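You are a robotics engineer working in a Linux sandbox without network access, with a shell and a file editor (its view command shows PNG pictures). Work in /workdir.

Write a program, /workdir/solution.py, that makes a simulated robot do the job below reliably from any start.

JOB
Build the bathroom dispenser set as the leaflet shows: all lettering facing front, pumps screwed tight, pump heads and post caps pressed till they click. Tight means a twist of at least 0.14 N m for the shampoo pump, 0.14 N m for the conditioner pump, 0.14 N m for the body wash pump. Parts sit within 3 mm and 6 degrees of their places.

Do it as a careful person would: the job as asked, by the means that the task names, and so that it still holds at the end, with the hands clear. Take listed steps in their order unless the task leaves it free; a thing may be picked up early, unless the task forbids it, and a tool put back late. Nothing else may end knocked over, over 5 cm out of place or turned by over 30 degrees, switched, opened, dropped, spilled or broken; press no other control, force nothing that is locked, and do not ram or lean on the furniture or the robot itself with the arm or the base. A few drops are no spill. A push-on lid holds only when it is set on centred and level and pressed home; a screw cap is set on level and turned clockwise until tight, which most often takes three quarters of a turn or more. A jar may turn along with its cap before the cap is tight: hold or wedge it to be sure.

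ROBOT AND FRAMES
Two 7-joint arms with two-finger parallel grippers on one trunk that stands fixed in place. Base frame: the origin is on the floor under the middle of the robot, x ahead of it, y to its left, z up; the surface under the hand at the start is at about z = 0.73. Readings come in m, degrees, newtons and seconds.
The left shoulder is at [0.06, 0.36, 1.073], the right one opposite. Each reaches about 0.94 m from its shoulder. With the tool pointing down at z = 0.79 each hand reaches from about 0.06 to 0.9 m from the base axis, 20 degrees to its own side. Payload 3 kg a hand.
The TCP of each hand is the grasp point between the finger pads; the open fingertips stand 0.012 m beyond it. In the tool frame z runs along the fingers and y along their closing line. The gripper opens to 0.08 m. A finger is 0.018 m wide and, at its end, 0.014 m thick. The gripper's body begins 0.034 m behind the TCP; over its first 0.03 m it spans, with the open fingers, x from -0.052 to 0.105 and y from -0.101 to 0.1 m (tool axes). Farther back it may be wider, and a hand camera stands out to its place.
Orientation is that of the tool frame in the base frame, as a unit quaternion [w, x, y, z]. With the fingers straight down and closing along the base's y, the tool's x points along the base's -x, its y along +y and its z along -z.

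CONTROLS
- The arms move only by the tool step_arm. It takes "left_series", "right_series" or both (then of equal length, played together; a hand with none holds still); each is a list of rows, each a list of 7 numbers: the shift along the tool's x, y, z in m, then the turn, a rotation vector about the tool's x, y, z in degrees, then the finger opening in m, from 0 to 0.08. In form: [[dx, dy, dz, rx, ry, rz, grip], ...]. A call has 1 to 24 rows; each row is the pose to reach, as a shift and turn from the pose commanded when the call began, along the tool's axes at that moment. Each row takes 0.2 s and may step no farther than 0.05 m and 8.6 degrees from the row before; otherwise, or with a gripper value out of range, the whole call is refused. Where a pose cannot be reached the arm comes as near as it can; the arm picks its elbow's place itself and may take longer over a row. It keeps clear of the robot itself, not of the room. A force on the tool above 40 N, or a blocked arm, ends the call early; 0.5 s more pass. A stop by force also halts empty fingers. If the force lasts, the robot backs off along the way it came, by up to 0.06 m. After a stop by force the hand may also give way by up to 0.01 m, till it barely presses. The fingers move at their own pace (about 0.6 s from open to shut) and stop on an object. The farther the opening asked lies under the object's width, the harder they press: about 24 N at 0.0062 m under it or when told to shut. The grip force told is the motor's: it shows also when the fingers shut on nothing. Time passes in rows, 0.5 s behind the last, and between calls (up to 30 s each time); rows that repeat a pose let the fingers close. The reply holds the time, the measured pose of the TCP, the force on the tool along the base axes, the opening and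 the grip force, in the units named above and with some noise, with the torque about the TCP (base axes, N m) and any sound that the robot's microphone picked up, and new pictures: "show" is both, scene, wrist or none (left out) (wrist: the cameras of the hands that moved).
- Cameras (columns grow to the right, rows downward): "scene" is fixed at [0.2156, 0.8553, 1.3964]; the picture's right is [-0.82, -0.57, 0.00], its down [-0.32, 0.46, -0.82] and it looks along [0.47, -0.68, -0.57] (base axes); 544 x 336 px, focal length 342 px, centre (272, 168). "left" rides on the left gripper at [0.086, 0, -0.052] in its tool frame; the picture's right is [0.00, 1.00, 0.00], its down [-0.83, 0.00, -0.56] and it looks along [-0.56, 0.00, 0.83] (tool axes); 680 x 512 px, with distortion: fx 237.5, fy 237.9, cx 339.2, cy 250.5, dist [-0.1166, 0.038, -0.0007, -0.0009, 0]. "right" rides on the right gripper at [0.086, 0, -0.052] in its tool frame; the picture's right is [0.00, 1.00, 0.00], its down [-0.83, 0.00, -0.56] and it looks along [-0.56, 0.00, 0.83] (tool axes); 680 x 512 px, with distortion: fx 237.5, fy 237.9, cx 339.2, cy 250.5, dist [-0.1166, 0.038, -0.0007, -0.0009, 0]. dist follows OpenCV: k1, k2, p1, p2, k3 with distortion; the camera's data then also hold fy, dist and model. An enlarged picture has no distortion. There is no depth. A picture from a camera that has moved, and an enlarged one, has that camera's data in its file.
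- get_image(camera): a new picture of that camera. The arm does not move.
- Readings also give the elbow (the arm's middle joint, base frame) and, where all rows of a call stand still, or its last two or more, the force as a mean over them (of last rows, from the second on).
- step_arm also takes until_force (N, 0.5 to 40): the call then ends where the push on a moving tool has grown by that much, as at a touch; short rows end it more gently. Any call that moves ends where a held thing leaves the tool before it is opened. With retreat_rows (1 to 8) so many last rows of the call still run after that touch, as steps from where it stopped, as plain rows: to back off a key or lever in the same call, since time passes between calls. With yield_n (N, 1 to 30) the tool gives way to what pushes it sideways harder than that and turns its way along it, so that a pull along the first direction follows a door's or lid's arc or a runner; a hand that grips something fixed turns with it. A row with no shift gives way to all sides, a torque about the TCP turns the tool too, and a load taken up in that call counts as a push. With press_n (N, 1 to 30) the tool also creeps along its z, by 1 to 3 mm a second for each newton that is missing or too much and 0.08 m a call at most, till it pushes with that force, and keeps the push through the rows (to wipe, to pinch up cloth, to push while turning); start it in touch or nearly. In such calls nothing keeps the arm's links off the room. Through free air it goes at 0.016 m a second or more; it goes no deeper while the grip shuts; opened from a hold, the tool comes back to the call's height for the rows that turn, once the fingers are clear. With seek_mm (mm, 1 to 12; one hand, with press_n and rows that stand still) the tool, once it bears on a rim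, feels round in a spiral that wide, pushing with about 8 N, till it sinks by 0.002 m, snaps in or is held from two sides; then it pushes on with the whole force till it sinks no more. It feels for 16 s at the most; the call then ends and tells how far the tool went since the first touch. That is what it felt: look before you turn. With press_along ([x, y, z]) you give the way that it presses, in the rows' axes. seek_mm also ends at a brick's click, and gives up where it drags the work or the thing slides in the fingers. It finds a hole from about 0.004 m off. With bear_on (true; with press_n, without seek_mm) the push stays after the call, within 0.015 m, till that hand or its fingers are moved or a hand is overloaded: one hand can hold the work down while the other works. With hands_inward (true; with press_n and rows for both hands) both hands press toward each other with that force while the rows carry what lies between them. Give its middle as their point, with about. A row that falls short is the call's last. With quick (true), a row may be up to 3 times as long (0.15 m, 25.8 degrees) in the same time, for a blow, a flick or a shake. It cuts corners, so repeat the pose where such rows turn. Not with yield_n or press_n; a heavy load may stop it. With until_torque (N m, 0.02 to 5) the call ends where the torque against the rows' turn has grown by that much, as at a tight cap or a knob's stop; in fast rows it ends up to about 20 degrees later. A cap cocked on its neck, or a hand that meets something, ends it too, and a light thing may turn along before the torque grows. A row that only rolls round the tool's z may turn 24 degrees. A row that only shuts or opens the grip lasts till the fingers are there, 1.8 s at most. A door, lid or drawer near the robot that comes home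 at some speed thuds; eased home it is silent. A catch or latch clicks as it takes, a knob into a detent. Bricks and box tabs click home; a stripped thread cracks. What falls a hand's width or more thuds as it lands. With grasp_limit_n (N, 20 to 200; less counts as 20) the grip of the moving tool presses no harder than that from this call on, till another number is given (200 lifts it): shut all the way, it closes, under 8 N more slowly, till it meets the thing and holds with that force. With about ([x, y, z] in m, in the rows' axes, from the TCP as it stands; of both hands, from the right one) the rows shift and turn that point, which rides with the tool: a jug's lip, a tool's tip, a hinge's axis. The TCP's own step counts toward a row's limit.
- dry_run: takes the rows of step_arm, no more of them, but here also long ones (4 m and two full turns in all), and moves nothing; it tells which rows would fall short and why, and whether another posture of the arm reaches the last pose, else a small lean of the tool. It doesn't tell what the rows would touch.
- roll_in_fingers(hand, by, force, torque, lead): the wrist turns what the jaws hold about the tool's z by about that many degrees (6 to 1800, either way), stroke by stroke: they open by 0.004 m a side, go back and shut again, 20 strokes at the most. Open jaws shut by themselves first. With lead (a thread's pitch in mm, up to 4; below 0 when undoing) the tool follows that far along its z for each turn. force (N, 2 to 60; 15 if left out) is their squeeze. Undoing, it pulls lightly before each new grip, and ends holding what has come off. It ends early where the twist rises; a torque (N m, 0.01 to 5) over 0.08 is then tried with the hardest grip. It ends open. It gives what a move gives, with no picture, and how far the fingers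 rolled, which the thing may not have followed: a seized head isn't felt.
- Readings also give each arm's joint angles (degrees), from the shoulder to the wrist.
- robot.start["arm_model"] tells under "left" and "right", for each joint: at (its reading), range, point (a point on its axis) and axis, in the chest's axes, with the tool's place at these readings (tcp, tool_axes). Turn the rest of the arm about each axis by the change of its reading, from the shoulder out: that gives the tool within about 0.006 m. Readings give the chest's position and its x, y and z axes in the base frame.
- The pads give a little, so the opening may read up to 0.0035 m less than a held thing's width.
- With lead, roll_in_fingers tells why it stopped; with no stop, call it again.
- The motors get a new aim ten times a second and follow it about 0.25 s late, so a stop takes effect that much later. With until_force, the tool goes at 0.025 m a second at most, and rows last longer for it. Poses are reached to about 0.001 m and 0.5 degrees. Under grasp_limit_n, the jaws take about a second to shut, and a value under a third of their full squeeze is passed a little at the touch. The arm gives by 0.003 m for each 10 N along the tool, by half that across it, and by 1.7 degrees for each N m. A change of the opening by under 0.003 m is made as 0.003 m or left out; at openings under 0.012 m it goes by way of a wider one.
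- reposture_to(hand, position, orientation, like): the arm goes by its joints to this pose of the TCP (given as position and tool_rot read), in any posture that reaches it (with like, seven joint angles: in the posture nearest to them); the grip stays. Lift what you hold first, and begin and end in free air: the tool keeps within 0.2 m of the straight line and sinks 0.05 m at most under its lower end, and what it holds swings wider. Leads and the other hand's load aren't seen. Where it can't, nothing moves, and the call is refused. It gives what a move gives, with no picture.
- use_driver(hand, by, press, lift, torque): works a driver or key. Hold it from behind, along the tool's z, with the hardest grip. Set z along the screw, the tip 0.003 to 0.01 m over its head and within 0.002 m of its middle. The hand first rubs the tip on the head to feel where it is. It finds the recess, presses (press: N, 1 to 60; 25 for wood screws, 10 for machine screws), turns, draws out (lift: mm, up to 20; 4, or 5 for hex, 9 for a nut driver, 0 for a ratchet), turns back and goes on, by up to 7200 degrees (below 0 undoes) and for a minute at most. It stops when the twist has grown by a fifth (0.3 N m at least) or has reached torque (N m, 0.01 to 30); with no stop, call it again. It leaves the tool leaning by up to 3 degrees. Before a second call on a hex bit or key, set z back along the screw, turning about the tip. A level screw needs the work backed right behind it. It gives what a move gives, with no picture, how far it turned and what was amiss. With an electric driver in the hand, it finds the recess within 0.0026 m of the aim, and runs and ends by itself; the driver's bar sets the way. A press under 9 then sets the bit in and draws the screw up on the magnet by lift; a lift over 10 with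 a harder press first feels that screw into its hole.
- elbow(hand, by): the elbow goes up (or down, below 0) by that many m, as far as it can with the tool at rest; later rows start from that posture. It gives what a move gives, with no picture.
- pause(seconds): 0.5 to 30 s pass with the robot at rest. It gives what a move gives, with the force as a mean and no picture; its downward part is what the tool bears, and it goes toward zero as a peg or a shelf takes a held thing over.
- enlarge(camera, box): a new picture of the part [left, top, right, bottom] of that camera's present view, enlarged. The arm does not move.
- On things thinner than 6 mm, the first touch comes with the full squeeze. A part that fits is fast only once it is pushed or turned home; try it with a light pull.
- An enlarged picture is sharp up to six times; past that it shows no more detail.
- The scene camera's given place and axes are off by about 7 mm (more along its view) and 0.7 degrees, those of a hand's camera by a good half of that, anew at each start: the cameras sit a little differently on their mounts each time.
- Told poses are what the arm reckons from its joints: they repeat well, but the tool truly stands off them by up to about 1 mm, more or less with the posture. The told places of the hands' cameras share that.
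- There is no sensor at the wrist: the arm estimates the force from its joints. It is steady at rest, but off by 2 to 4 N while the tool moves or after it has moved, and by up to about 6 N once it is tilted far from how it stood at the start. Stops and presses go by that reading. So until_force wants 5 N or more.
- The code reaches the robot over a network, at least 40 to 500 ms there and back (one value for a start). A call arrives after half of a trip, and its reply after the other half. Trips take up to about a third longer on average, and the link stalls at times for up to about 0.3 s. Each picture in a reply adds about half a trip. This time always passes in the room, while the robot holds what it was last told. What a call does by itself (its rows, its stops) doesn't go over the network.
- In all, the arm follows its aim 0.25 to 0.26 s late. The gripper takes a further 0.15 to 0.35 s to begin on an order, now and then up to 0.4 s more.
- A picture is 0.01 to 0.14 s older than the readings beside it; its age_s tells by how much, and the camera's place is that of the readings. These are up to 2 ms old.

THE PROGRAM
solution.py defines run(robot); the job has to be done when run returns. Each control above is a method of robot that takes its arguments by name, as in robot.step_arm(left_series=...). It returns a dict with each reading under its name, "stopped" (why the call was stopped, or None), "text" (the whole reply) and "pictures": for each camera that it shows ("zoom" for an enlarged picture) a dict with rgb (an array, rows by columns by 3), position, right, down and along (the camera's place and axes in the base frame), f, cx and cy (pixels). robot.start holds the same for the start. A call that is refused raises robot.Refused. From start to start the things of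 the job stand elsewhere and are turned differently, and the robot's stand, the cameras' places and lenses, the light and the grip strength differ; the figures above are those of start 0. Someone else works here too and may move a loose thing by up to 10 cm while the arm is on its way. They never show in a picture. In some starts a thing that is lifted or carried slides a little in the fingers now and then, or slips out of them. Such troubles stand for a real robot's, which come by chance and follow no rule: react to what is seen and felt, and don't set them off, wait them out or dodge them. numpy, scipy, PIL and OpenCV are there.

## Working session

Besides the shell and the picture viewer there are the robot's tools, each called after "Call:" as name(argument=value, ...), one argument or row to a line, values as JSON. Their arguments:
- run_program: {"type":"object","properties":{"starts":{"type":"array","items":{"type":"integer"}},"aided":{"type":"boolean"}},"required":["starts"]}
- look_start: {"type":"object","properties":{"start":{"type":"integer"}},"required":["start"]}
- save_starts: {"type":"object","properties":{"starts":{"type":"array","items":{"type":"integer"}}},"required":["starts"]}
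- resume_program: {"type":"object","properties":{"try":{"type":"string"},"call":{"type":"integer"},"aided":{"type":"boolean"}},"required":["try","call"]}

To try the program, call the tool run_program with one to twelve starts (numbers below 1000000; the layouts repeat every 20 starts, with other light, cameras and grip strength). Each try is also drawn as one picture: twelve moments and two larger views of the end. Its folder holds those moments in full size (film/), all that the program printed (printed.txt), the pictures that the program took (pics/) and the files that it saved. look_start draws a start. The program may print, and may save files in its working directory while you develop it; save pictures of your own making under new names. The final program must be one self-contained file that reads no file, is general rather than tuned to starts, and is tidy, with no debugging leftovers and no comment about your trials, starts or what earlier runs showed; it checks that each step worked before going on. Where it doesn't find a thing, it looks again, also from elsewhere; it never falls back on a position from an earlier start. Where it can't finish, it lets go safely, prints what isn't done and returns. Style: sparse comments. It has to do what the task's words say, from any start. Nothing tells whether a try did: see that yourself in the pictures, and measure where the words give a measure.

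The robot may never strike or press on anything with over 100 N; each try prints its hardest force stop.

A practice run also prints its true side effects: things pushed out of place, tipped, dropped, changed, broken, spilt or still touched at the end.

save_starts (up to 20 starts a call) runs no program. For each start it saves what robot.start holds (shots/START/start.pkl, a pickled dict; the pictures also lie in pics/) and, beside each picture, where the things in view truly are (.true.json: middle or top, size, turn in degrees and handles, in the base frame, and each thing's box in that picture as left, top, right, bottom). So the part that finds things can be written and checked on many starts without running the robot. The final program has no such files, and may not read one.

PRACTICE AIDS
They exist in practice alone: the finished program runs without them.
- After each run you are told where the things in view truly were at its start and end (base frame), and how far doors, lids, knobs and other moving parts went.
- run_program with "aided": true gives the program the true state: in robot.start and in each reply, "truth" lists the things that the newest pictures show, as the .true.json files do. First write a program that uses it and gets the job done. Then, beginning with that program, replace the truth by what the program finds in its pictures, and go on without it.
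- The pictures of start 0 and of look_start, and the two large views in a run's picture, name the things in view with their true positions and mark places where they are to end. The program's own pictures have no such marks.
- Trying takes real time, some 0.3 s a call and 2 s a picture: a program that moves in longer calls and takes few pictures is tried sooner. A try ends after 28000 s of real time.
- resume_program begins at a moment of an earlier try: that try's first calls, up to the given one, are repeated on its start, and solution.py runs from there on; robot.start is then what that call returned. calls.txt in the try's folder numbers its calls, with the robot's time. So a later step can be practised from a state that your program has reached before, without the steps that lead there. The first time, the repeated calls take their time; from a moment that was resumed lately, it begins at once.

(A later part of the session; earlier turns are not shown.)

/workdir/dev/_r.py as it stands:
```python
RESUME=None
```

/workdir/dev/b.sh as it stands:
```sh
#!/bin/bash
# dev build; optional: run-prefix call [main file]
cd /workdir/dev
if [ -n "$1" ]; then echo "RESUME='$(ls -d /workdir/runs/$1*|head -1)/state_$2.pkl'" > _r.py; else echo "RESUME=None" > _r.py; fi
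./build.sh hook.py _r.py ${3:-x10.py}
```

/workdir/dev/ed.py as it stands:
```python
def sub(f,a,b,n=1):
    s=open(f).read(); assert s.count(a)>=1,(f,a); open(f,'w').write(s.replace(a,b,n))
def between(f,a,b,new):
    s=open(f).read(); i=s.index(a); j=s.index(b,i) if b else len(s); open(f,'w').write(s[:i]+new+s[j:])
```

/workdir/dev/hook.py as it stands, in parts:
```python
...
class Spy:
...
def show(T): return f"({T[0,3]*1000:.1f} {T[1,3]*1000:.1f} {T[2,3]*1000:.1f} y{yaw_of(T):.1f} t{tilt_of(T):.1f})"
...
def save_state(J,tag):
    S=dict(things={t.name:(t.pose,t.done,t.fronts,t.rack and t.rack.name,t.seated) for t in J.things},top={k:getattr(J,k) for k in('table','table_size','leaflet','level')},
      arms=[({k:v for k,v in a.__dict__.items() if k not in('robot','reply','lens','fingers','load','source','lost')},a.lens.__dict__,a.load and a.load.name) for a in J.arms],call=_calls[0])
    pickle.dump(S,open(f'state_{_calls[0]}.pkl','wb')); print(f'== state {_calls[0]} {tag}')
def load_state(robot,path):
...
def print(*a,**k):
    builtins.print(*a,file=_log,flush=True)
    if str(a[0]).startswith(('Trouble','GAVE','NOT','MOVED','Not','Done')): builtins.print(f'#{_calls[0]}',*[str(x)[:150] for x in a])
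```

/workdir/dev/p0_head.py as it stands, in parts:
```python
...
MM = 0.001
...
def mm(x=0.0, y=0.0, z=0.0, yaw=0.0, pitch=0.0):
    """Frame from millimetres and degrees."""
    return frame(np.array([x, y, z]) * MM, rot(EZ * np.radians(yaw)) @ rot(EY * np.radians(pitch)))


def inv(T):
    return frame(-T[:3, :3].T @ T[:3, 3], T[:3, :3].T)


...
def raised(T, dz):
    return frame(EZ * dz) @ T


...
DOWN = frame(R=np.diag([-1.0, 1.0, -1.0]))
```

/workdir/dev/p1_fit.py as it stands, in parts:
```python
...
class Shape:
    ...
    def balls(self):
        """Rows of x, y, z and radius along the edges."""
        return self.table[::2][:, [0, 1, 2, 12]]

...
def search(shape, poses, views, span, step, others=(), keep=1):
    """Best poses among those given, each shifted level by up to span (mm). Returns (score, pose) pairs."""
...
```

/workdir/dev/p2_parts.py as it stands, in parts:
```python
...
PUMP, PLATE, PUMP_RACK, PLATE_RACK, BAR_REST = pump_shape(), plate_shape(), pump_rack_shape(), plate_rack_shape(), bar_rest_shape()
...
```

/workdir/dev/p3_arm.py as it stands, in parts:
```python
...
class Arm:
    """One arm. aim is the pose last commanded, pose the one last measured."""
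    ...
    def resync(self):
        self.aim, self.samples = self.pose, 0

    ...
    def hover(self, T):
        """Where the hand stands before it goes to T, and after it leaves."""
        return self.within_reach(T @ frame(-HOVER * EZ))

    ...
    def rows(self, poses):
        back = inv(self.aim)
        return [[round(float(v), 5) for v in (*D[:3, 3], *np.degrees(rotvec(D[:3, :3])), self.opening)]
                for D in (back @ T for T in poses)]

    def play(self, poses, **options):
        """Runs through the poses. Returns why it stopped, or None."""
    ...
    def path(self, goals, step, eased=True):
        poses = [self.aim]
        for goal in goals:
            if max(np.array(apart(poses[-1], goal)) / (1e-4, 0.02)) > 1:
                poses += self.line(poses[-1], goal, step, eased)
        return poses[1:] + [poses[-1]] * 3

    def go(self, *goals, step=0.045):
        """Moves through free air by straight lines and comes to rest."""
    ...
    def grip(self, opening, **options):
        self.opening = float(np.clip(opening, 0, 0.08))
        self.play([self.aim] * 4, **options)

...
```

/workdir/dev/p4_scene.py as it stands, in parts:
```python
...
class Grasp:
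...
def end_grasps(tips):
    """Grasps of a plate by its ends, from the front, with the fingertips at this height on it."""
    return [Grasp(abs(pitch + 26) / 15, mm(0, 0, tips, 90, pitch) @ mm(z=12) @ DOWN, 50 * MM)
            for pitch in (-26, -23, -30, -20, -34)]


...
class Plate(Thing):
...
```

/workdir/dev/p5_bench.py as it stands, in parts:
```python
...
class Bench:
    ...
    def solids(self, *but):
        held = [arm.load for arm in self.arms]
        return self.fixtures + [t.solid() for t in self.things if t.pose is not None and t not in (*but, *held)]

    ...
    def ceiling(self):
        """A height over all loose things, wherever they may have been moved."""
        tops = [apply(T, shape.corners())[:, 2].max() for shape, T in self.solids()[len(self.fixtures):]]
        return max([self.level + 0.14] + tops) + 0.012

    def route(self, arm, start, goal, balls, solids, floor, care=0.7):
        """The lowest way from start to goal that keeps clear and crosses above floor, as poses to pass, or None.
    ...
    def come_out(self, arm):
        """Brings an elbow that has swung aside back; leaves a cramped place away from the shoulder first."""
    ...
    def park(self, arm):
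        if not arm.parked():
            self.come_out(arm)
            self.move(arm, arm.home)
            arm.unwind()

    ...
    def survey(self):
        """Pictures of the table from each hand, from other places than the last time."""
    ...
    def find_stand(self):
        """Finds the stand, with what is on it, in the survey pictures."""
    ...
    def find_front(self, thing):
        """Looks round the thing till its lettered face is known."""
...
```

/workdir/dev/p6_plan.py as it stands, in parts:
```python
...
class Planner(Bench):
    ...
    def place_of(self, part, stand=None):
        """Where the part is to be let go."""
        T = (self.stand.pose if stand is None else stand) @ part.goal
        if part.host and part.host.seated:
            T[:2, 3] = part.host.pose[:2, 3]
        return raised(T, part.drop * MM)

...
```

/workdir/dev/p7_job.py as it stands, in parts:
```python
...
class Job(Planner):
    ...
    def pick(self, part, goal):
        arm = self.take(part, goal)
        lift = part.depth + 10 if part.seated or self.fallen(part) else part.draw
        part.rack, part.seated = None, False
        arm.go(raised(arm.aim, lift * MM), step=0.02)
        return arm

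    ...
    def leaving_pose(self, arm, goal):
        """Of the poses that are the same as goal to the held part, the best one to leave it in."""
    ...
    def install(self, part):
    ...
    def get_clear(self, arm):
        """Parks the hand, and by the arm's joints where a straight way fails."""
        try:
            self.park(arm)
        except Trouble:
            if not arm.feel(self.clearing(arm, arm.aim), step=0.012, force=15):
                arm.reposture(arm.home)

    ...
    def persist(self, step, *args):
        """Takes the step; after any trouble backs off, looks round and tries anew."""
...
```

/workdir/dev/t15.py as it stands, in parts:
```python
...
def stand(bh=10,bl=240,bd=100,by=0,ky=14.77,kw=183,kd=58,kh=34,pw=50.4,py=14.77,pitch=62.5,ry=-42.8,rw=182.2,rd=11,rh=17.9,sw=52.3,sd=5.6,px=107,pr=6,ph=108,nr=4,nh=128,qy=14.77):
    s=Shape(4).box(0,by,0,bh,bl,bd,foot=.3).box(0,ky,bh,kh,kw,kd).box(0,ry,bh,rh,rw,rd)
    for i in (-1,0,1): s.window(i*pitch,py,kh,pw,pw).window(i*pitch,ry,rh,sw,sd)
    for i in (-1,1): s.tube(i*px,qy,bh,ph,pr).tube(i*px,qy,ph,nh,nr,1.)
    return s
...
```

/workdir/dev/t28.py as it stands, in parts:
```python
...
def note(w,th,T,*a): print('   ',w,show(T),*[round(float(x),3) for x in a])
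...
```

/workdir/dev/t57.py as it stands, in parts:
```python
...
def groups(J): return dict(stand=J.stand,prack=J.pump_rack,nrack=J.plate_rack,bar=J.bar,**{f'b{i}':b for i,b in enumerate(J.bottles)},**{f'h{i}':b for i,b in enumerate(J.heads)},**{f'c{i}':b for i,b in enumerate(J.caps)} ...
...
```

```bash
cd /workdir; f(){ grep -v "holdfits\|cand\|face" runs/042_start$1/log.txt | cut -c1-220; }; f 28 | grep -B10 -A3 "not gripped"; f 28 | grep -A12 "before conditioner pump head" | tail -13; echo ------; f 35 | grep -B10 -A3 "not gripped"; echo -----; f 31 | grep -B70 -A3 "did not go in"
```

```text
  #388 v70 t907 c104 pressed   900.4 [-1.3  2.6 10.5]  
      #389 step_arm {} stopped: None {'heard': 'snap'}
  #389 v70 t909 c104 pressed   896.2 [-0.7  2.2  7.8] snap 
  #393 v71 t913 c104 sight shampoo pump head (662.4 -2.9 878.8 y-148.7 t0.0) 0.780 placed (-0.8 0.2 0.4 y1.1 t0.0) 0.78 0.46 0.47  | err 0.2 0.3 -0.0 y1.3 truetilt 0
== state 393 before conditioner pump head
  #393 v71 t913 c104 pick conditioner pump head (656.1 -238.4 730.3 y-95.2 t0.0) right 0.000 (0.0 0.0 17.0 y-90.0 t180.0) -62 
  #395 v71 t923 c104 felt   0.2 left [-1.   2.2  2.4] 
  #396 v72 t923 c105 sight conditioner pump head (656.3 -237.7 730.2 y-94.9 t0.0) 0.728  | err -0.5 0.3 0.4 y0.1 truetilt 0
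  #397 v72 t927 c105 felt   0.2 left [0.8 1.9 1.3] 
  #398 v72 t929 c105 gripped   0.000 26.700 
Trouble: the conditioner pump head was not gripped.
  #400 v72 t934 c105 felt   0.3 left [1.7 2.9 0.4] 
      #408 reposture_to {} stopped: None {}
      #415 reposture_to {} stopped: None {}
== state 426 before conditioner pump head
  #426 v82 t978 c121 pick conditioner pump head (624.8 -186.7 730.3 y-112.0 t0.0) right 0.150 (0.0 0.0 17.0 y-62.0 t180.0) -56 
      #428 reposture_to {} stopped: None {}
  #431 v82 t1010 c122 felt   0.2 left [0.2 4.5 1. ] 
  #432 v83 t1010 c122 sight conditioner pump head (625.0 -185.4 730.1 y-111.4 t0.0) 0.740  | err -0.1 -0.1 0.3 y-0.4 truetilt 0
  #433 v83 t1014 c122 felt   0.5 left [-1.9  3.6  0.6] 
  #434 v83 t1016 c122 gripped   22.900 34.200 
  #437 v84 t1022 c125 sight conditioner pump head (607.4 -34.8 900.6 y-150.4 t0.3) 0.636 hold (-0.2 -0.1 0.1 y-0.4 t0.0)  | err -0.5 0.5 -0.2 y-0.4 truetilt 0
  #438 v85 t1022 c125 sight stand (599.6 -20.4 730.3 y-149.8 t0.0) 0.822  | err -0.4 0.6 -0.2 y0.2 truetilt 0
  #439 v86 t1022 c125 sight conditioner pump (608.2 -34.1 851.2 y-149.8 t0.0) 0.822  | err 0.2 -0.1 -1.1 y0.0 truetilt 0
  #440 v86 t1026 c125 felt   0.5 left [0.9 2.8 1.3] 
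  #441 v86 t1027 c125 bears   [ 0.3 -0.3  0. ] [1.3 2.4 2. ] 0 
  #442 v86 t1029 c125 bears   [ 0.5 -0.2  0.6] [1.6 2.2 2.2] 0 
------
  #419 v72 t1184 c84 pressed   899.4 [-3.  -1.9 12. ]  
      #420 step_arm {} stopped: None {'heard': 'snap'}
  #420 v72 t1185 c84 pressed   895.3 [-0.3 -2.3  9.3] snap 
  #424 v73 t1191 c84 sight shampoo pump head (598.1 113.8 878.9 y-108.2 t0.0) 0.816 placed (-0.8 1.2 0.4 y1.8 t0.0) 0.82 0.79 0.48  | err 0.8 0.5 1.1 y0.8 truetilt 0
== state 424 before conditioner pump head
  #424 v73 t1191 c84 pick conditioner pump head (459.6 -93.0 730.6 y-79.3 t0.0) right 0.000 (0.0 0.0 17.0 y-90.0 t180.0) -68 
  #426 v73 t1202 c84 felt   0.6 left [ 0.  -2.9  0.5] 
  #427 v74 t1202 c84 sight conditioner pump head (460.4 -92.6 730.5 y-79.0 t0.0) 0.740  | err 0.7 0.1 0.7 y1.0 truetilt 0
  #428 v74 t1208 c84 felt   0.3 left [-3.4 -0.8  0.5] 
  #429 v74 t1210 c84 gripped   0.000 30.300 
Trouble: the conditioner pump head was not gripped.
  #431 v74 t1216 c84 felt   0.4 left [-0.9 -0.4  0.1] 
      #434 reposture_to {} stopped: None {}
      #442 reposture_to {} stopped: None {}
-----
  #268 v54 t638 c72 felt   0.7 left [-0.6 -1.6  0.9] 
  #269 v55 t638 c72 sight conditioner pump (741.4 -225.9 830.1 y49.9 t0.0) 0.814  | err 0.4 1.1 -0.3 y0.0 truetilt 0
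  #270 v55 t642 c72 felt   0.5 left [-0.3  0.   0. ] 
  #271 v55 t644 c72 gripped   31.000 22.500 
  #274 v55 t653 c73 felt   1.0 left [-0.4  0.1  0.8] 
  #275 v56 t653 c74 sight conditioner pump (655.1 30.7 960.8 y30.2 t0.1) 0.815 hold (0.0 -0.6 0.3 y-0.0 t0.0)  | err 0.1 0.7 -0.6 y0.0 truetilt 0
  #276 v57 t653 c74 sight stand (640.8 20.2 730.3 y-49.9 t0.0) 0.854  | err -0.2 1.2 -0.2 y0.1 truetilt 0
  #277 v58 t653 c75 sight conditioner bottle (653.8 30.1 742.0 y-50.0 t0.0) 0.787  | err -0.2 1.1 0.9 y-0.0 truetilt 0
  #279 v58 t662 c75 felt   0.3 left [-0.4  0.  -0.5] 
  #280 v58 t663 c75 bears   [-0.1 -0.3  0. ] [-0.2  0.  -0.1] 0 
  #281 v58 t664 c75 bears   [0.  0.  0.3] [-0.8 -0.6 -0.1] 0 
  #282 v58 t666 c75 bears   [0.  0.  0.1] [-0.3 -0.5  0.8] 0 
  #283 v58 t667 c75 bears   [0.2 0.  0.1] [-0.8 -0.8  0.8] 0 
  #285 v58 t671 c75 turned   96.052 871.1 [-2.2 -2.3  3.7] 0 
  #292 v58 t699 c75 turned   384.060 869.0 [-2.2 -1.1 -0.1] 0 
  #299 v58 t726 c75 turned   671.900 866.5 [-1.6  0.6 -0.4] 0 
      #305 step_arm {'until_torque': 0.3} stopped: stopped in row 12 (right hand): the torque grew by the amount asked {}
  #305 v58 t748 c76 turned   753.915 866.3 [-1.2 -0.7  0.6] 1 
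      #306 step_arm {'until_torque': 0.3} stopped: stopped in row 3 (right hand): the torque grew by the amount asked {}
  #306 v58 t749 c76 turned   760.659 866.0 [-0.6 -1.   0. ] 2 
      #307 step_arm {'until_torque': 0.3} stopped: stopped in row 3 (right hand): the torque grew by the amount asked {}
  #307 v58 t751 c76 turned   777.886 865.8 [-1.1 -0.4  0.5] 3 
  #310 v59 t754 c76 sight conditioner pump (652.7 30.4 851.7 y-49.9 t0.0) 0.800 placed (-0.1 -0.4 0.4 y0.0 t0.0) 0.80 0.44 0.37  | err -0.3 1.4 0.3 y-0.0 truetilt 0
== state 310 before body wash pump
  #310 v59 t754 c76 pick body wash pump (743.5 -285.3 830.0 y49.9 t0.0) right 0.010 (0.0 0.0 15.0 y180.0 t180.0) -1 
  #312 v59 t761 c76 felt   0.9 left [-1.1 -1.1 -0.4] 
  #313 v60 t761 c76 sight body wash pump (741.6 -283.7 830.0 y49.9 t0.0) 0.637  | err 0.6 1.3 -0.3 y0.0 truetilt 0
  #314 v61 t761 c77 sight body wash pump (741.6 -283.7 830.0 y49.9 t0.0) 0.571  | err 0.6 1.3 -0.4 y0.0 truetilt 0
  #315 v61 t766 c77 felt   0.8 left [-1.5  0.   1. ] 
  #316 v61 t768 c77 gripped   31.000 21.600 
  #319 v61 t776 c77 felt   1.0 left [-0.6 -1.2  0.3] 
  #320 v62 t776 c79 sight body wash pump (692.4 -16.9 961.4 y70.0 t0.4) 0.734 hold (0.0 -0.1 0.2 y0.0 t0.0)  | err 0.3 1.2 -0.9 y-0.0 truetilt 0
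  #321 v63 t776 c79 sight stand (640.6 20.1 730.8 y-49.9 t0.0) 0.858  | err -0.4 1.1 0.3 y0.1 truetilt 0
  #322 v64 t776 c79 sight body wash bottle (692.5 -18.0 742.8 y-49.6 t0.0) 0.758  | err -0.5 1.0 1.7 y0.4 truetilt 0
  #324 v64 t785 c79 felt   0.7 left [-1.2 -0.5  0.4] 
  #325 v64 t786 c79 bears   [-0.1 -0.4  1. ] [-0.1 -0.8  0.5] 0 
  #326 v64 t788 c79 bears   [-0.1 -0.1  1.9] [-0.3 -0.7  2.3] 0 
  #327 v64 t792 c79 bears   [-0.1  0.1  2.7] [-1.6 -1.   4.2] 14 
  #329 v64 t798 c79 bears   [-0.2 -0.   2.8] [-1.2 -2.   3.9] 24 
  #331 v64 t807 c79 bears   [-0.2 -0.3  2.9] [-1.1 -1.9  3.6] 34 
  #334 v64 t819 c79 bears   [-0.4 -0.7  2.6] [-1.2 -2.3  3.5] 44 
  #336 v64 t822 c79 felt   0.5 left [-1.4  0.4 -2. ] 
  #337 v64 t827 c79 felt   0.7 left [-0.6 -1.  -0.2] 
  #339 v64 t831 c79 felt   0.9 left [-0.3 -0.8  0.5] 
  #340 v65 t831 c81 sight body wash pump (692.3 -18.5 961.3 y70.0 t0.7) 0.682 hold (0.2 -0.0 -0.0 y-0.0 t0.8)  | err 0.4 0.8 -1.0 y-0.0 truetilt 1
  #341 v66 t831 c81 sight stand (640.5 19.7 731.1 y-49.9 t0.0) 0.856  | err -0.5 0.7 0.6 y0.1 truetilt 0
  #342 v67 t831 c81 sight body wash bottle (692.6 -18.4 743.1 y-49.6 t0.0) 0.786  | err -0.4 0.6 1.9 y0.4 truetilt 0
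  #344 v67 t840 c81 felt   0.4 left [-1.  -0.9  0.6] 
  #345 v67 t841 c81 bears   [-0.6 -0.2  0.6] [-0.3 -0.8  0.4] 0 
  #346 v67 t842 c81 bears   [-0.4 -0.1  1.7] [-0.2 -1.4  2.2] 0 
  #347 v67 t847 c81 bears   [-0.1 -0.2  2.7] [-1.  -1.6  4.3] 14 
  #349 v67 t853 c81 bears   [-0.2 -0.2  2.5] [-2.4 -0.6  4.6] 24 
  #351 v67 t862 c81 bears   [ 0.2 -0.7  2.6] [-0.7 -1.2  4.4] 34 
  #354 v67 t874 c81 bears   [ 0.5 -0.1  2.8] [ 0.2 -1.8  3.6] 44 
  #356 v67 t877 c81 felt   0.6 left [-1.1 -1.2 -1. ] 
  #357 v67 t882 c81 felt   0.6 left [-0.9  0.3 -1.5] 
  #359 v67 t886 c81 felt   0.7 left [-0.3  0.2  0.7] 
  #360 v68 t886 c83 sight body wash pump (692.1 -18.8 961.1 y70.0 t0.2) 0.652 hold (0.0 -0.0 -0.1 y-0.0 t0.2)  | err 0.2 1.3 -0.2 y0.0 truetilt 1
  #361 v69 t886 c83 sight stand (640.4 19.9 731.1 y-49.9 t0.0) 0.846  | err -0.6 0.9 0.6 y0.1 truetilt 0
  #362 v70 t886 c83 sight body wash bottle (692.4 -17.9 743.2 y-49.6 t0.0) 0.803  | err -0.6 1.1 2.0 y0.4 truetilt 0
  #364 v70 t895 c83 felt   0.7 left [-0.4  0.4  0.2] 
  #365 v70 t896 c83 bears   [-0.5 -0.6  0.6] [-0.5 -0.2  0.2] 0 
  #366 v70 t897 c83 bears   [-0.3 -0.5  1.3] [0.2 0.1 2.7] 0 
  #367 v70 t898 c83 bears   [0.3 0.1 3.7] [-0.8 -0.3  6.5] 0 
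  #368 v70 t903 c83 bears   [-0.2 -0.2  2.6] [ 0.1 -0.4  4.7] 14 
  #370 v70 t909 c83 bears   [-0.1 -0.1  2.6] [-0.3 -0.6  5.1] 24 
  #372 v70 t918 c83 bears   [-0.1 -0.7  2.7] [-1.  -1.2  4.8] 34 
  #375 v70 t930 c83 bears   [ 0.4 -0.4  2.7] [-0.1 -1.4  5.9] 44 
  #377 v70 t933 c83 felt   1.1 left [-0.2 -0.1 -0.3] 
  #378 v70 t938 c83 felt   0.9 left [-0.5 -0.7 -0.5] 
Trouble: the body wash pump did not go in.
  #380 v70 t942 c83 felt   0.8 left [-1.5 -0.3 -1.8] 
  #381 v70 t943 c83 felt   0.8 left [-1.5 -0.3 -1.8] 
  #385 v70 t959 c83 felt   0.2 left [-0.8 -0.7  0.7] 
```

```bash
cd /workdir; sed -n 520,533p runs/042_start24/calls.txt | cut -c1-400; echo; sed -n 515,526p runs/042_start35/calls.txt | cut -c1-400; ls runs/042_start24 | grep -v "^v\|state\|hold"; ls runs/042_start24/film; grep -n "slip\|slid\|drop" runs/042_start*/printed.txt | head -20
```

```text
520 1323.4 s step_arm
521 1323.8 s enlarge
522 1328.2 s step_arm
523 1330.2 s step_arm
524 1332.0 s step_arm
525 1335.0 s step_arm
526 1337.9 s step_arm
527 1343.9 s step_arm
528 1345.7 s step_arm
529 1347.4 s step_arm
530 1349.7 s step_arm
531 1353.3 s step_arm
532 1355.2 s step_arm
533 1356.9 s step_arm

515 1421.9 s enlarge
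516 1426.3 s step_arm
517 1428.6 s step_arm
518 1430.6 s step_arm
519 1433.8 s step_arm
520 1436.9 s step_arm
521 1442.5 s step_arm
522 1447.3 s step_arm
523 1449.7 s step_arm
524 1453.5 s step_arm
525 1455.8 s step_arm
526 1458.0 s step_arm
calls.txt
film
film.png
log.txt
pics
printed.txt
solution.py
00_0s.png
01_43s.png
02_98s.png
03_175s.png
04_255s.png
05_401s.png
06_556s.png
07_864s.png
08_1012s.png
09_1182s.png
10_1460s.png
11_1674s.png
runs/042_start24/printed.txt:3:#529 Trouble: the body wash name plate slipped out of the fingers.
runs/042_start35/printed.txt:2:#522 Trouble: the shampoo name plate slipped out of the fingers.
```

```bash
cd /workdir/dev; cat > x18.py <<'EOF'
def run(robot):
    robot=Spy(robot)
    J=robot.job=load_state(robot,RESUME)
    _note=Arm.note
    def n2(self,reply):
        r=_note(self,reply)
        S=inv(J.stand.pose)
        print('     call',_calls[0],self.side,'tcp(stand)',show(S@self.pose),'aim',show(S@self.aim),'j',self.joints,'F',self.force,'w',self.width,self.squeeze, 'elbow',reply.get(self.side+'_elbow'))
        if self.load: print('        text',reply['text'][:300].replace('\n',' | '))
        return r
    Arm.note=n2
    real=robot.r.reposture_to
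    def rp(**k):
        try: return real(**k)
        except robot.Refused as e: print('REFUSED',e); raise
    robot.r.reposture_to=rp
    p=next(p for p in J.parts if not p.done)
    try: J.install(p)
    except (Trouble,robot.Refused) as t: print('GAVE UP',t)
    robot.get_image(camera='scene'); robot.get_image(camera='left')
EOF
./b.sh 042_start24 511 x18.py
```

```text
2160 ../solution.py
```

Call:
resume_program(
  try="042_start24",
  call=511,
  aided=true,
)

```text
start 24: the program ran to its end; ended at 1348 s after 18 calls; force stops 0; side effects: none; picture: runs/043_start24/film.png
truly, at the start (base frame, m): dispenser stand middle [0.503, -0.052, 0.794], turned 57.0 degrees; shampoo bottle middle [0.473, 0.437, 0.791], turned -167.0 degrees; shampoo name plate middle [0.453, 0.256, 0.748], turned -91.0 degrees; conditioner bottle middle [0.67, 0.217, 0.791], turned 75.0 degrees; conditioner name plate middle [0.452, 0.174, 0.748], turned -91.0 degrees; body wash bottle middle [0.66, 0.297, 0.791], turned -167.0 degrees; body wash name plate middle [0.454, 0.338, 0.748], turned -91.0 degrees; lock bar middle [0.554, 0.288, 0.746], turned -95.0 degrees; shampoo pump middle [0.585, -0.26, 0.806], turned -94.0 degrees; shampoo pump head middle [0.496, -0.426, 0.74], turned -115.0 degrees; conditioner pump middle [0.581, -0.318, 0.806], turned -94.0 degrees; conditioner pump head middle [0.423, -0.225, 0.74], turned -118.0 degrees; body wash pump middle [0.577, -0.376, 0.806], turned -94.0 degrees; body wash pump head middle [0.436, -0.306, 0.74], turned -89.0 degrees; post cap middle [0.494, -0.312, 0.739], turned -129.0 degrees; post cap middle [0.501, -0.258, 0.739], turned -129.0 degrees
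truly, at the end (base frame, m): dispenser stand middle [0.521, -0.04, 0.794], turned -90.0 degrees; shampoo bottle middle [0.537, 0.022, 0.803], turned -90.0 degrees; shampoo name plate middle [0.48, 0.022, 0.756], turned -90.0 degrees; conditioner bottle middle [0.537, -0.04, 0.803], turned -89.0 degrees; conditioner name plate middle [0.452, 0.174, 0.748], turned -91.0 degrees; body wash bottle middle [0.538, -0.102, 0.803], turned -89.0 degrees; body wash name plate middle [0.489, 0.288, 0.732], turned -92.0 degrees; lock bar middle [0.538, -0.04, 0.843], turned 90.0 degrees; shampoo pump middle [0.537, 0.022, 0.828], turned -67.0 degrees; shampoo pump head middle [0.525, 0.022, 0.888], turned -89.0 degrees; conditioner pump middle [0.537, -0.04, 0.827], turned -89.0 degrees; conditioner pump head middle [0.525, -0.04, 0.889], turned -89.0 degrees; body wash pump middle [0.538, -0.102, 0.828], turned -67.0 degrees; body wash pump head middle [0.526, -0.102, 0.889], turned -91.0 degrees; post cap middle [0.537, 0.066, 0.857], turned -114.0 degrees; post cap middle [0.537, -0.146, 0.857], turned -139.0 degrees
#527 GAVE UP the body wash name plate slipped out of the fingers
#528 MOVED t1347 body wash name plate by 17 [0.476, 0.292, 0.744] y-92.0 -> [0.487, 0.289, 0.732] y-92.0 tilt 87
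```

```bash
cd /workdir; grep -v "holdfits\|cand\|face" runs/043_start24/log.txt | cut -c1-330 | head -70
```

```text
== state 511 before body wash name plate
     call 512 left tcp(stand) (-414.5 -103.3 191.8 y-135.4 t179.7) aim (-61.2 -32.5 187.7 y-90.2 t180.0) j [ 14.4 -18.2 -18.8 162.9  -9.8  34.9 -40.5] F [ 1.2 -0.5 -3.1] w 0.08 0.1 elbow [0.0431, 0.3919, 1.3979]
     call 513 left tcp(stand) (-414.7 -103.1 114.8 y-135.4 t179.7) aim (-414.6 -103.8 192.0 y-135.3 t180.0) j [ 17.7  -1.9 -20.6 163.9  -1.7  18.1 -46.4] F [-0.3  0.3 -2.6] w 0.08 0.0 elbow [0.1319, 0.367, 1.3909]
  #513 v0 t1303 c2 felt   0.8 left [-0.3  0.3 -2.6] 
  #514 v1 t1303 c2 sight body wash name plate (454.2 338.5 734.4 y-90.4 t0.0) 0.693  | err 0.2 0.5 0.4 y0.6 truetilt 0
  #514 v1 t1303 c2 pick body wash name plate (454.2 338.5 734.4 y-90.4 t0.0) left 1.000 (-0.0 -5.3 34.1 y-90.0 t154.0) 48 
     call 515 left tcp(stand) (-372.4 4.6 265.2 y-90.6 t154.2) aim (-414.7 -103.9 114.6 y-135.2 t180.0) j [  4.8 -14.8  -2.3 157.7  -7.5  11.5   9.1] F [ 0.4 -0.5 -1.6] w 0.0619 0.0 elbow [0.0589, 0.3629, 1.3999]
     call 516 left tcp(stand) (-372.6 4.7 265.1 y-90.6 t154.2) aim (-372.6 4.9 264.8 y-90.7 t154.0) j [  4.8 -14.8  -2.3 157.7  -7.5  11.5   9.1] F [ 0.4 -0.5 -1.6] w 0.0619 0.1 elbow [0.0589, 0.3629, 1.3999]
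      #517 reposture_to {} stopped: None {}
     call 517 left tcp(stand) (-372.6 4.8 264.5 y-90.8 t154.0) aim (-372.6 4.8 264.9 y-90.7 t154.0) j [-101.3   62.5  104.2  150.   -86.7   56.9   57.4] F [ 0.5 -0.5 -1.1] w 0.0619 0.0 elbow [0.0851, 0.6409, 1.2369]
     call 518 left tcp(stand) (-375.2 -34.8 195.1 y-90.8 t154.0) aim (-372.6 4.8 264.9 y-90.7 t154.0) j [-104.1   61.5   95.1  157.4  -99.2   51.4   64. ] F [ 1.4 -0.1 -0.2] w 0.0619 0.1 elbow [0.0732, 0.646, 1.23]
     call 519 left tcp(stand) (-376.0 -54.9 87.9 y-90.8 t154.1) aim (-375.2 -35.0 194.9 y-90.7 t154.0) j [ -95.1   63.6   73.8  156.4 -122.8   48.8   75.4] F [ 0.7  1.2 -1. ] w 0.0619 0.1 elbow [0.1129, 0.6591, 1.193]
  #519 v1 t1324 c2 felt   0.6 left [ 0.7  1.2 -1. ] 
  #520 v2 t1324 c2 sight body wash name plate (453.3 337.2 734.3 y-90.4 t0.0) 0.795  | err -0.7 -0.8 0.3 y0.6 truetilt 0
     call 521 left tcp(stand) (-377.0 -72.0 38.7 y-90.8 t154.1) aim (-376.4 -55.0 88.3 y-90.7 t154.0) j [ -91.8   66.5   64.4  155.4 -133.6   49.2   79.7] F [ 0.9 -0.7 -2. ] w 0.0619 0.0 elbow [0.1249, 0.6661, 1.1661]
  #521 v2 t1328 c2 felt   0.4 left [ 0.9 -0.7 -2. ] 
     call 522 left tcp(stand) (-377.0 -72.0 38.9 y-90.5 t154.1) aim (-377.3 -71.8 38.8 y-90.7 t154.0) j [ -91.8   66.5   64.5  155.5 -133.6   49.6   80.1] F [ 0.4 -1.2 -1.3] w 0.0489 30.2 elbow [0.1249, 0.6661, 1.1661]
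  #522 v2 t1330 c2 gripped   48.900 30.200 
     call 523 left tcp(stand) (-377.1 -71.9 64.1 y-90.5 t154.1) aim (-377.3 -71.8 38.8 y-90.7 t154.0) j [ -94.8   64.7   69.2  157.5 -129.    49.4   78.2] F [-0.8  0.3 -1.4] w 0.0489 29.7 elbow [0.1121, 0.664, 1.1811]
        text time_s: 1332.2 | left_position: [0.4479, 0.3371, 0.7937] | left_tool_rot: [0.224, 0.002, 0.975, 0.0] | left_wrist_force: [-0.8, 0.3, -1.4] | left_mean force: [-0.78, 0.24, -1.29] | left_torque: [-0.09, -0.21, -0.34] | left_gripper_width: 0.0489 | left_gripper_force: 29.7 | left_joint angles: [-94.8, 64.7, 69.2, 157
     call 524 left tcp(stand) (-371.7 18.2 83.5 y-90.5 t154.1) aim (-377.3 -71.8 63.9 y-90.6 t154.0) j [ -84.2   67.5   72.2  144.2 -118.6   50.1   72.4] F [ 0.6  1.4 -2.1] w 0.0489 30.6 elbow [0.1681, 0.652, 1.1708]
        text time_s: 1335.2 | left_position: [0.538, 0.332, 0.8131] | left_tool_rot: [0.224, 0.002, 0.975, 0.0] | left_wrist_force: [0.6, 1.4, -2.1] | left_mean force: [0.46, 1.39, -2.09] | left_torque: [-0.33, -0.01, -0.18] | left_gripper_width: 0.0489 | left_gripper_force: 30.6 | left_joint angles: [-84.2, 67.5, 72.2, 144.2, 
     call 525 left tcp(stand) (-371.3 17.3 284.6 y-90.5 t154.1) aim (-371.6 18.0 83.8 y-90.6 t154.0) j [-99.5  62.8 106.1 147.2 -84.1  59.3  56.4] F [ 0.6  1.2 -1.5] w 0.0489 30.2 elbow [0.094, 0.6399, 1.2379]
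        text time_s: 1338.1 | left_position: [0.5371, 0.3316, 1.0142] | left_tool_rot: [0.224, 0.002, 0.975, -0.001] | left_wrist_force: [0.6, 1.2, -1.5] | left_mean force: [0.73, 1.03, -1.5] | left_torque: [-0.38, -0.09, -0.17] | left_gripper_width: 0.0489 | left_gripper_force: 30.2 | left_joint angles: [-99.5, 62.8, 106.1, 14
      #526 reposture_to {} stopped: None {}
     call 526 left tcp(stand) (-371.0 18.4 284.8 y-90.9 t154.0) aim (-371.6 17.9 284.7 y-90.6 t154.1) j [ 35.8 -17.9 -36.3 152.9 -32.6  18.   26.9] F [ 2.2 -0.2 -1.7] w 0.0489 30.0 elbow [0.0611, 0.4189, 1.3939]
        text time_s: 1344.2 | left_position: [0.5382, 0.3313, 1.0144] | left_tool_rot: [0.225, 0.005, 0.974, 0.0] | left_wrist_force: [2.2, -0.2, -1.7] | left_torque: [-0.16, 0.14, 0.1] | left_gripper_width: 0.0489 | left_gripper_force: 30.0 | left_joint angles: [35.8, -17.9, -36.3, 152.9, -32.6, 18.0, 26.9] | left_elbow: [0.06
      #527 step_arm {} stopped: stopped in row 7 (left hand): the held thing left the tool {'heard': 'thud'}
     call 527 left tcp(stand) (-301.4 -27.5 357.0 y-90.4 t154.0) aim (-371.6 17.9 284.7 y-90.6 t154.1) j [ 35.4 -31.7 -22.1 153.2 -31.9  34.7  36.7] F [-0.4  0.9 -2. ] w 0.0115 0.1 elbow [-0.004, 0.444, 1.382]
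        text time_s: 1346.8 | left_position: [0.4926, 0.2615, 1.0866] | left_tool_rot: [0.225, 0.001, 0.974, 0.001] | left_wrist_force: [-0.4, 0.9, -2.0] | left_torque: [-0.3, -0.16, -0.19] | left_gripper_width: 0.0115 | left_gripper_force: 0.1 | left_joint angles: [35.4, -31.7, -22.1, 153.2, -31.9, 34.7, 36.7] | left_elbow: [-
GAVE UP the body wash name plate slipped out of the fingers
MOVED t1347 body wash name plate by 17 [0.476, 0.292, 0.744] y-92.0 -> [0.487, 0.289, 0.732] y-92.0 tilt 87
      #528 get_image {'camera': 'scene'} stopped: None {'taken': ''}
      #529 get_image {'camera': 'left'} stopped: None {'taken': ''}
```

```bash
cd /workdir; python3 - <<'EOF'
import glob,re
for f in sorted(glob.glob('runs/0[234]*/log.txt')):
    for l in open(f):
        m=re.search(r't(\d+) c\d+ sight (.*?) \(.*hold \((\S+) (\S+) (\S+) y(\S+) t(\S+)\)',l)
        if m:
            x,y,z,a,t=map(float,m.groups()[2:])
            if abs(z)>1.6 or t>2.5 or abs(a)>3 or abs(x)>2 or abs(y)>2: print(f[5:17],m.group(1),m.group(2),x,y,z,a,t,l.split('|')[-1].strip())
        if 'slipped' in l: print(f[5:17],l.strip())
EOF
```

```text
025_start1/l 149 shampoo bottle 2.8 0.5 -7.8 -0.2 2.4 err -0.0 0.3 1.8 y0.1 truetilt 2
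025_start1/l 205 conditioner bottle 0.9 0.4 -5.4 -0.0 1.1 err 0.0 0.4 1.2 y0.0 truetilt 2
026_start0/l 916 body wash pump head -3.3 -2.3 3.7 -0.1 0.1 err 2.3 2.1 4.2 y-0.4 truetilt 0
026_start0/l 954 body wash pump head 1.0 0.8 -0.1 0.8 2.9 err 1.6 1.6 3.0 y0.8 truetilt 0
026_start0/l 992 body wash pump head 1.7 2.0 -4.1 -0.2 3.3 err -0.8 -1.5 -0.1 y0.7 truetilt 3
027_start1/l 163 shampoo bottle 0.5 0.5 -4.0 -0.1 0.4 err -0.1 -0.7 0.6 y0.1 truetilt 1
027_start1/l 221 conditioner bottle -0.1 0.8 -2.6 -0.1 0.2 err -0.4 0.0 1.7 y-0.4 truetilt 1
027_start10/ Trouble: the conditioner bottle slipped out of the fingers.
027_start11/ 1284 conditioner name plate 0.3 1.8 -0.5 -0.2 3.1 err -1.0 0.4 0.7 y0.6 truetilt 0
027_start12/ Trouble: the conditioner bottle slipped out of the fingers.
027_start12/ 308 conditioner bottle 0.5 0.9 -5.2 0.3 0.4 err 0.2 -0.3 0.7 y0.3 truetilt 0
027_start12/ 439 body wash bottle 0.1 -0.2 -5.4 -0.1 0.1 err -0.6 -0.6 1.3 y-0.3 truetilt 0
027_start12/ 746 shampoo pump -1.7 0.0 -2.7 -0.0 6.7 err -1.4 -0.9 -0.6 y0.0 truetilt 9
027_start12/ Trouble: the shampoo pump slipped out of the fingers.
027_start6/l 201 stand -5.2 -0.1 -3.9 -0.1 8.7 err 0.3 0.7 0.1 y0.2 truetilt 8
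027_start6/l Trouble: the stand slipped out of the fingers.
027_start7/l 1143 shampoo name plate -0.5 1.7 -0.5 0.0 3.0 err -0.7 -0.0 0.0 y0.0 truetilt 0
027_start9/l 217 conditioner bottle 0.4 -0.1 -2.6 0.3 0.2 err 0.3 -0.1 1.2 y0.6 truetilt 0
027_start9/l 990 body wash pump head 0.8 -0.6 0.3 0.6 3.0 err -0.1 -0.0 0.7 y-0.2 truetilt 1
032_start1/l 963 shampoo name plate -0.3 1.8 -0.1 0.0 2.9 err -0.3 0.0 -0.1 y-0.0 truetilt 0
032_start1/l 1038 body wash name plate 0.2 0.2 -2.4 -0.0 0.3 err -0.8 -0.3 0.4 y0.1 truetilt 0
032_start10/ Trouble: the conditioner bottle slipped out of the fingers.
032_start10/ Trouble: the body wash bottle slipped out of the fingers.
032_start12/ 1646 shampoo name plate 0.1 1.0 -2.4 -0.1 1.8 err 0.4 -1.1 -0.3 y-0.2 truetilt 0
032_start12/ 1757 body wash name plate 0.3 0.7 -1.7 -0.4 1.0 err -0.8 0.4 -0.4 y-0.5 truetilt 0
032_start16/ Trouble: the body wash bottle slipped out of the fingers.
032_start17/ Trouble: the shampoo bottle slipped out of the fingers.
034_start10/ Trouble: the body wash bottle slipped out of the fingers.
037_start16/ 733 body wash name plate 0.0 -0.0 -3.9 -0.2 0.0 err -4.3 -2.0 -3.7 y-0.4 truetilt 12
039_start16/ 731 body wash name plate 0.1 7.5 -0.3 0.4 12.4 err 0.0 -0.2 -0.4 y0.1 truetilt 11
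040_start16/ 737 body wash name plate 0.5 7.1 -0.3 0.2 12.0 err 0.3 0.4 -0.2 y0.0 truetilt 12
042_start24/ Trouble: the body wash name plate slipped out of the fingers.
042_start27/ 1264 body wash name plate -0.5 1.6 0.2 -0.0 2.6 err -0.0 -0.8 -0.4 y-0.1 truetilt 0
042_start29/ 1202 body wash name plate -0.2 0.0 -4.4 -0.1 0.0 err 0.3 -1.5 0.9 y0.2 truetilt 0
042_start35/ 1021 body wash pump 0.0 0.4 -3.3 -0.0 0.0 err 0.7 0.4 -0.6 y0.0 truetilt 0
042_start35/ 1167 shampoo pump head 0.2 -0.0 0.1 3.1 0.0 err 1.0 -0.1 0.2 y-1.1 truetilt 0
042_start35/ Trouble: the shampoo name plate slipped out of the fingers.
043_start24/ GAVE UP the body wash name plate slipped out of the fingers
```

```bash
cd /workdir/dev; cat > _e.py <<'EOF'
from ed import *
between('p4_scene.py','class Plate(Thing):','class MiddlePlate','''class Plate(Thing):
    shape, outline, draw, low, depth, snug, face = PLATE, 180, 25.0, True, 7.3, 3.6, (18, -2, 12, 24)
    grasps = end_grasps(15) + end_grasps(21, 0.6)


''')
between('p4_scene.py','def end_grasps','# A way to lie','''def end_grasps(tips, dislike=0.0):
    """Grasps of a plate by its ends, from the front, with the fingertips at this height on it."""
    return [Grasp(dislike + abs(pitch + 26) / 15, mm(0, 0, tips, 90, pitch) @ mm(z=12) @ DOWN, 50 * MM)
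            for pitch in (-26, -23, -30, -20, -34)]


''')
EOF
python3 _e.py; cat t28.py; cat t58.py
```

```text
from dv import *
import dv
class Fake:
    def __init__(s,st): s.start=pickle.load(open(f'/workdir/shots/{st}/start.pkl','rb'))
def note(w,th,T,*a): print('   ',w,show(T),*[round(float(x),3) for x in a])
dv.note=note
LEAF=pickle.load(open('LEAF.pkl','rb'))
def truejob(s,cls=Planner):
    J=cls(Fake(s)); W=tworld(s)
    J.stand.pose=W['stand'][1]; J.bar.pose=W['bar'][1]; J.pump_rack.pose=W['prack'][1]; J.plate_rack.pose=W['nrack'][1]
    J.bar_rest.pose=J.bar.pose@mm(z=-12)
    for n,L in (('bottle',J.bottles),('cap',J.caps),('pump',J.pumps),('head',J.heads),('plate',J.plates)):
        for i,t in enumerate(L): t.pose=W[f'{n}{i}'][1]
    J.leaflet,J.table,J.table_size=LEAF[s]; length,width=J.table_size
    J.fixtures=[(Shape(1000).box(0, 0, -40, 0, length, 3 * width),J.table),(Shape(1000).box(length / 2 + 50, 0, 0, 900, 100, 3 * width),J.table),(LEAFLET,J.leaflet@LEAFLET_LEAN)]
    return J
def trial(J,s):
    t0=time.time()
    print(s,show(J.stand.pose))
    aside,T=J.bottles_in_the_way(); c=0
    for b in aside:
        b.pose=J.stopover(b,T@b.goal,(T,J.stand.pose)); print('  aside',b.name,show(b.pose))
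    w=J.choose(J.stand,J.stand.pose,T)
    lift=None
    if w.arm:
        arm=w.arm; arm.load,arm.held,arm.width=J.stand,inv(w.grasp.pose),.0576
        a,b=raised(w.start@w.grasp.pose,.015),raised(w.goal@w.grasp.pose,.015)
        v=J.route(arm,a,b,arm.balls(),J.solids(),0.0); arm.load=None; lift=v and round((v[1][2,3]-a[2,3])*1000+15)
    print('  ->',round(w.cost,1),show(T),w.arm and w.arm.side,'lift',lift,round(time.time()-t0,1))
    J.stand.pose=T; out=[]
    for p in J.parts:
      g=J.place_of(p)
      try:
        for o in J.in_the_way(p):
            S=J.stopover(o,J.place_of(o),[p.pose]); out.append(f'<{o.name} aside {J.choose(o,o.pose,S).cost:.1f}>'); o.pose=S
        w=J.choose(p,p.pose,g)
        if w.cost>2 and p.lies:
            S=J.stopover(p,g); out.append(f'[{w.cost:.1f} via {J.choose(p,p.pose,S).cost:.1f}]'); p.pose=S; w=J.choose(p,p.pose,g)
        if not w.arm: raise Trouble('no way')
        out.append(f'{w.arm.side[0]}{w.cost:.2f}'+'C'*int(w.arm.cramped(w.start@w.grasp.pose)))
      except Trouble as t: out.append(f'FAIL({p.name})')
      p.pose=T@p.goal; p.seated=True
    print('  ',*out,round(time.time()-t0,1),flush=True)
if __name__=='__main__':
  for s in map(int,sys.argv[1:]) if sys.argv[1:] else LEAF: trial(truejob(s),s)
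# random layouts
from t57 import *
import dv
dv.note=lambda *a:None
POOL=collections.defaultdict(list)
for s in LEAF:
    J=truejob(s)
    for k,t in groups(J).items(): POOL[k.rstrip('012')].append(inv(J.table)@t.pose)
def randomjob(seed):
    rng=np.random.default_rng(seed)
    while True:
        J=truejob(int(rng.choice(list(LEAF)))); g=groups(J); done=[]
        foot=apply(J.leaflet,np.arange(-.21,.211,.01)[:,None]*EX)
        for k,t in g.items():
            kind=k.rstrip('012'); old=t.pose
            for _ in range(200):
                T=J.table@POOL[kind][rng.integers(len(POOL[kind]))]; T=frame(np.r_[rng.normal(0,.015,2),0])@spun(T,rng.uniform(-180,180) if kind in('stand','b') else rng.normal(0,8))
                T[2,3]=old[2,3]; t.pose=T
                C=apply(T,t.shape.corners()); L=apply(inv(J.leaflet),C)
                if J.on_table(C,.015) and C[:,0].min()>.36 and not ((np.abs(L[:,0])<.23)&(L[:,1]>-.02)).any() and all(min(gap2(t,o),gap2(o,t))>(.028 if kind=='b' else .02) for o in done): break
            else: break
            done.append(t)
            for p in {'prack':J.pumps,'nrack':J.plates,'bar':[J.bar_rest]}.get(kind,[]): p.pose=T@inv(old)@p.pose
        else: return J
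if __name__=='__main__':
    for s in range(int(sys.argv[1]),int(sys.argv[2])):
        try: trial(randomjob(s),s)
        except Trouble as t: print('FAIL',t)
```

```bash
cd /workdir/dev; cat > x19.py <<'EOF'
def drop(J,part,rng):
    goal=J.place_of(part)
    J.find_front(part)
    arm=J.pick(part,J.place_of(part))
    J.come_out(arm)
    over=raised(J.leaving_pose(arm,J.place_of(part)),(part.depth-part.drop+12)*MM)@inv(arm.held)
    floor,step=(0.0,0.025) if part.low else (J.ceiling(),0.045)
    vias=next(filter(None,(J.route(arm,arm.aim,over,arm.balls(),J.solids(),floor,c) for c in (.7,.35,.1))))
    poses=arm.path(vias,step); k=int(rng.uniform(.1,.9)*(len(poses)-3))
    first=max(0,k-12)
    if first: arm.play(poses[:first])
    chunk=poses[first:k+6]; rows=arm.rows(chunk)
    for r in rows[k-first:]: r[6]=min(.08,arm.opening+arm.width+.008)
    print('DROP',part.name,k,len(poses),show(poses[min(k+2,len(poses)-1)]@arm.held))
    arm.note(J.robot.step_arm(**{arm.side+'_series':rows})); arm.opening=rows[-1][6]; arm.resync(); arm.load=None; part.pose=None
    arm.go(arm.hover(arm.aim))
def run(robot):
    robot=Spy(robot)
    J=robot.job=Job(robot)
    rng=np.random.default_rng(int(robot.start['left_position'][0]*1e4))
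    J.persist(J.set_up_stand)
    for p in J.parts[:4]: J.persist(J.install,p)
    save_state(J,'bar on')
    for p in J.parts[-3:]+J.heads+J.caps+J.pumps:
        try: drop(J,p,rng)
        except (Trouble,robot.Refused,StopIteration) as t:
            print('Trouble',t)
            for a in J.arms:
                if a.load: a.load.pose=None; a.load=None; a.grip(.07)
                J.get_clear(a)
    for a in J.arms: J.park(a)
    save_state(J,'dropped')
    TAG[0]='after'; J.survey(); J.find_stand()
    pickle.dump(TRUTH,open('truth.pkl','wb'))
    save_state(J,'surveyed')
    print(robot.seen[0])
    for t in TRUTH.values(): print(t['name'],t['centre'],t['yaw'],t['tilt'])
EOF
./b.sh; ./b.sh "" "" x19.py; (timeout 3000 python3 t28.py > /tmp/t28.txt 2>&1 &)
```

```text
2147 ../solution.py
2177 ../solution.py
```

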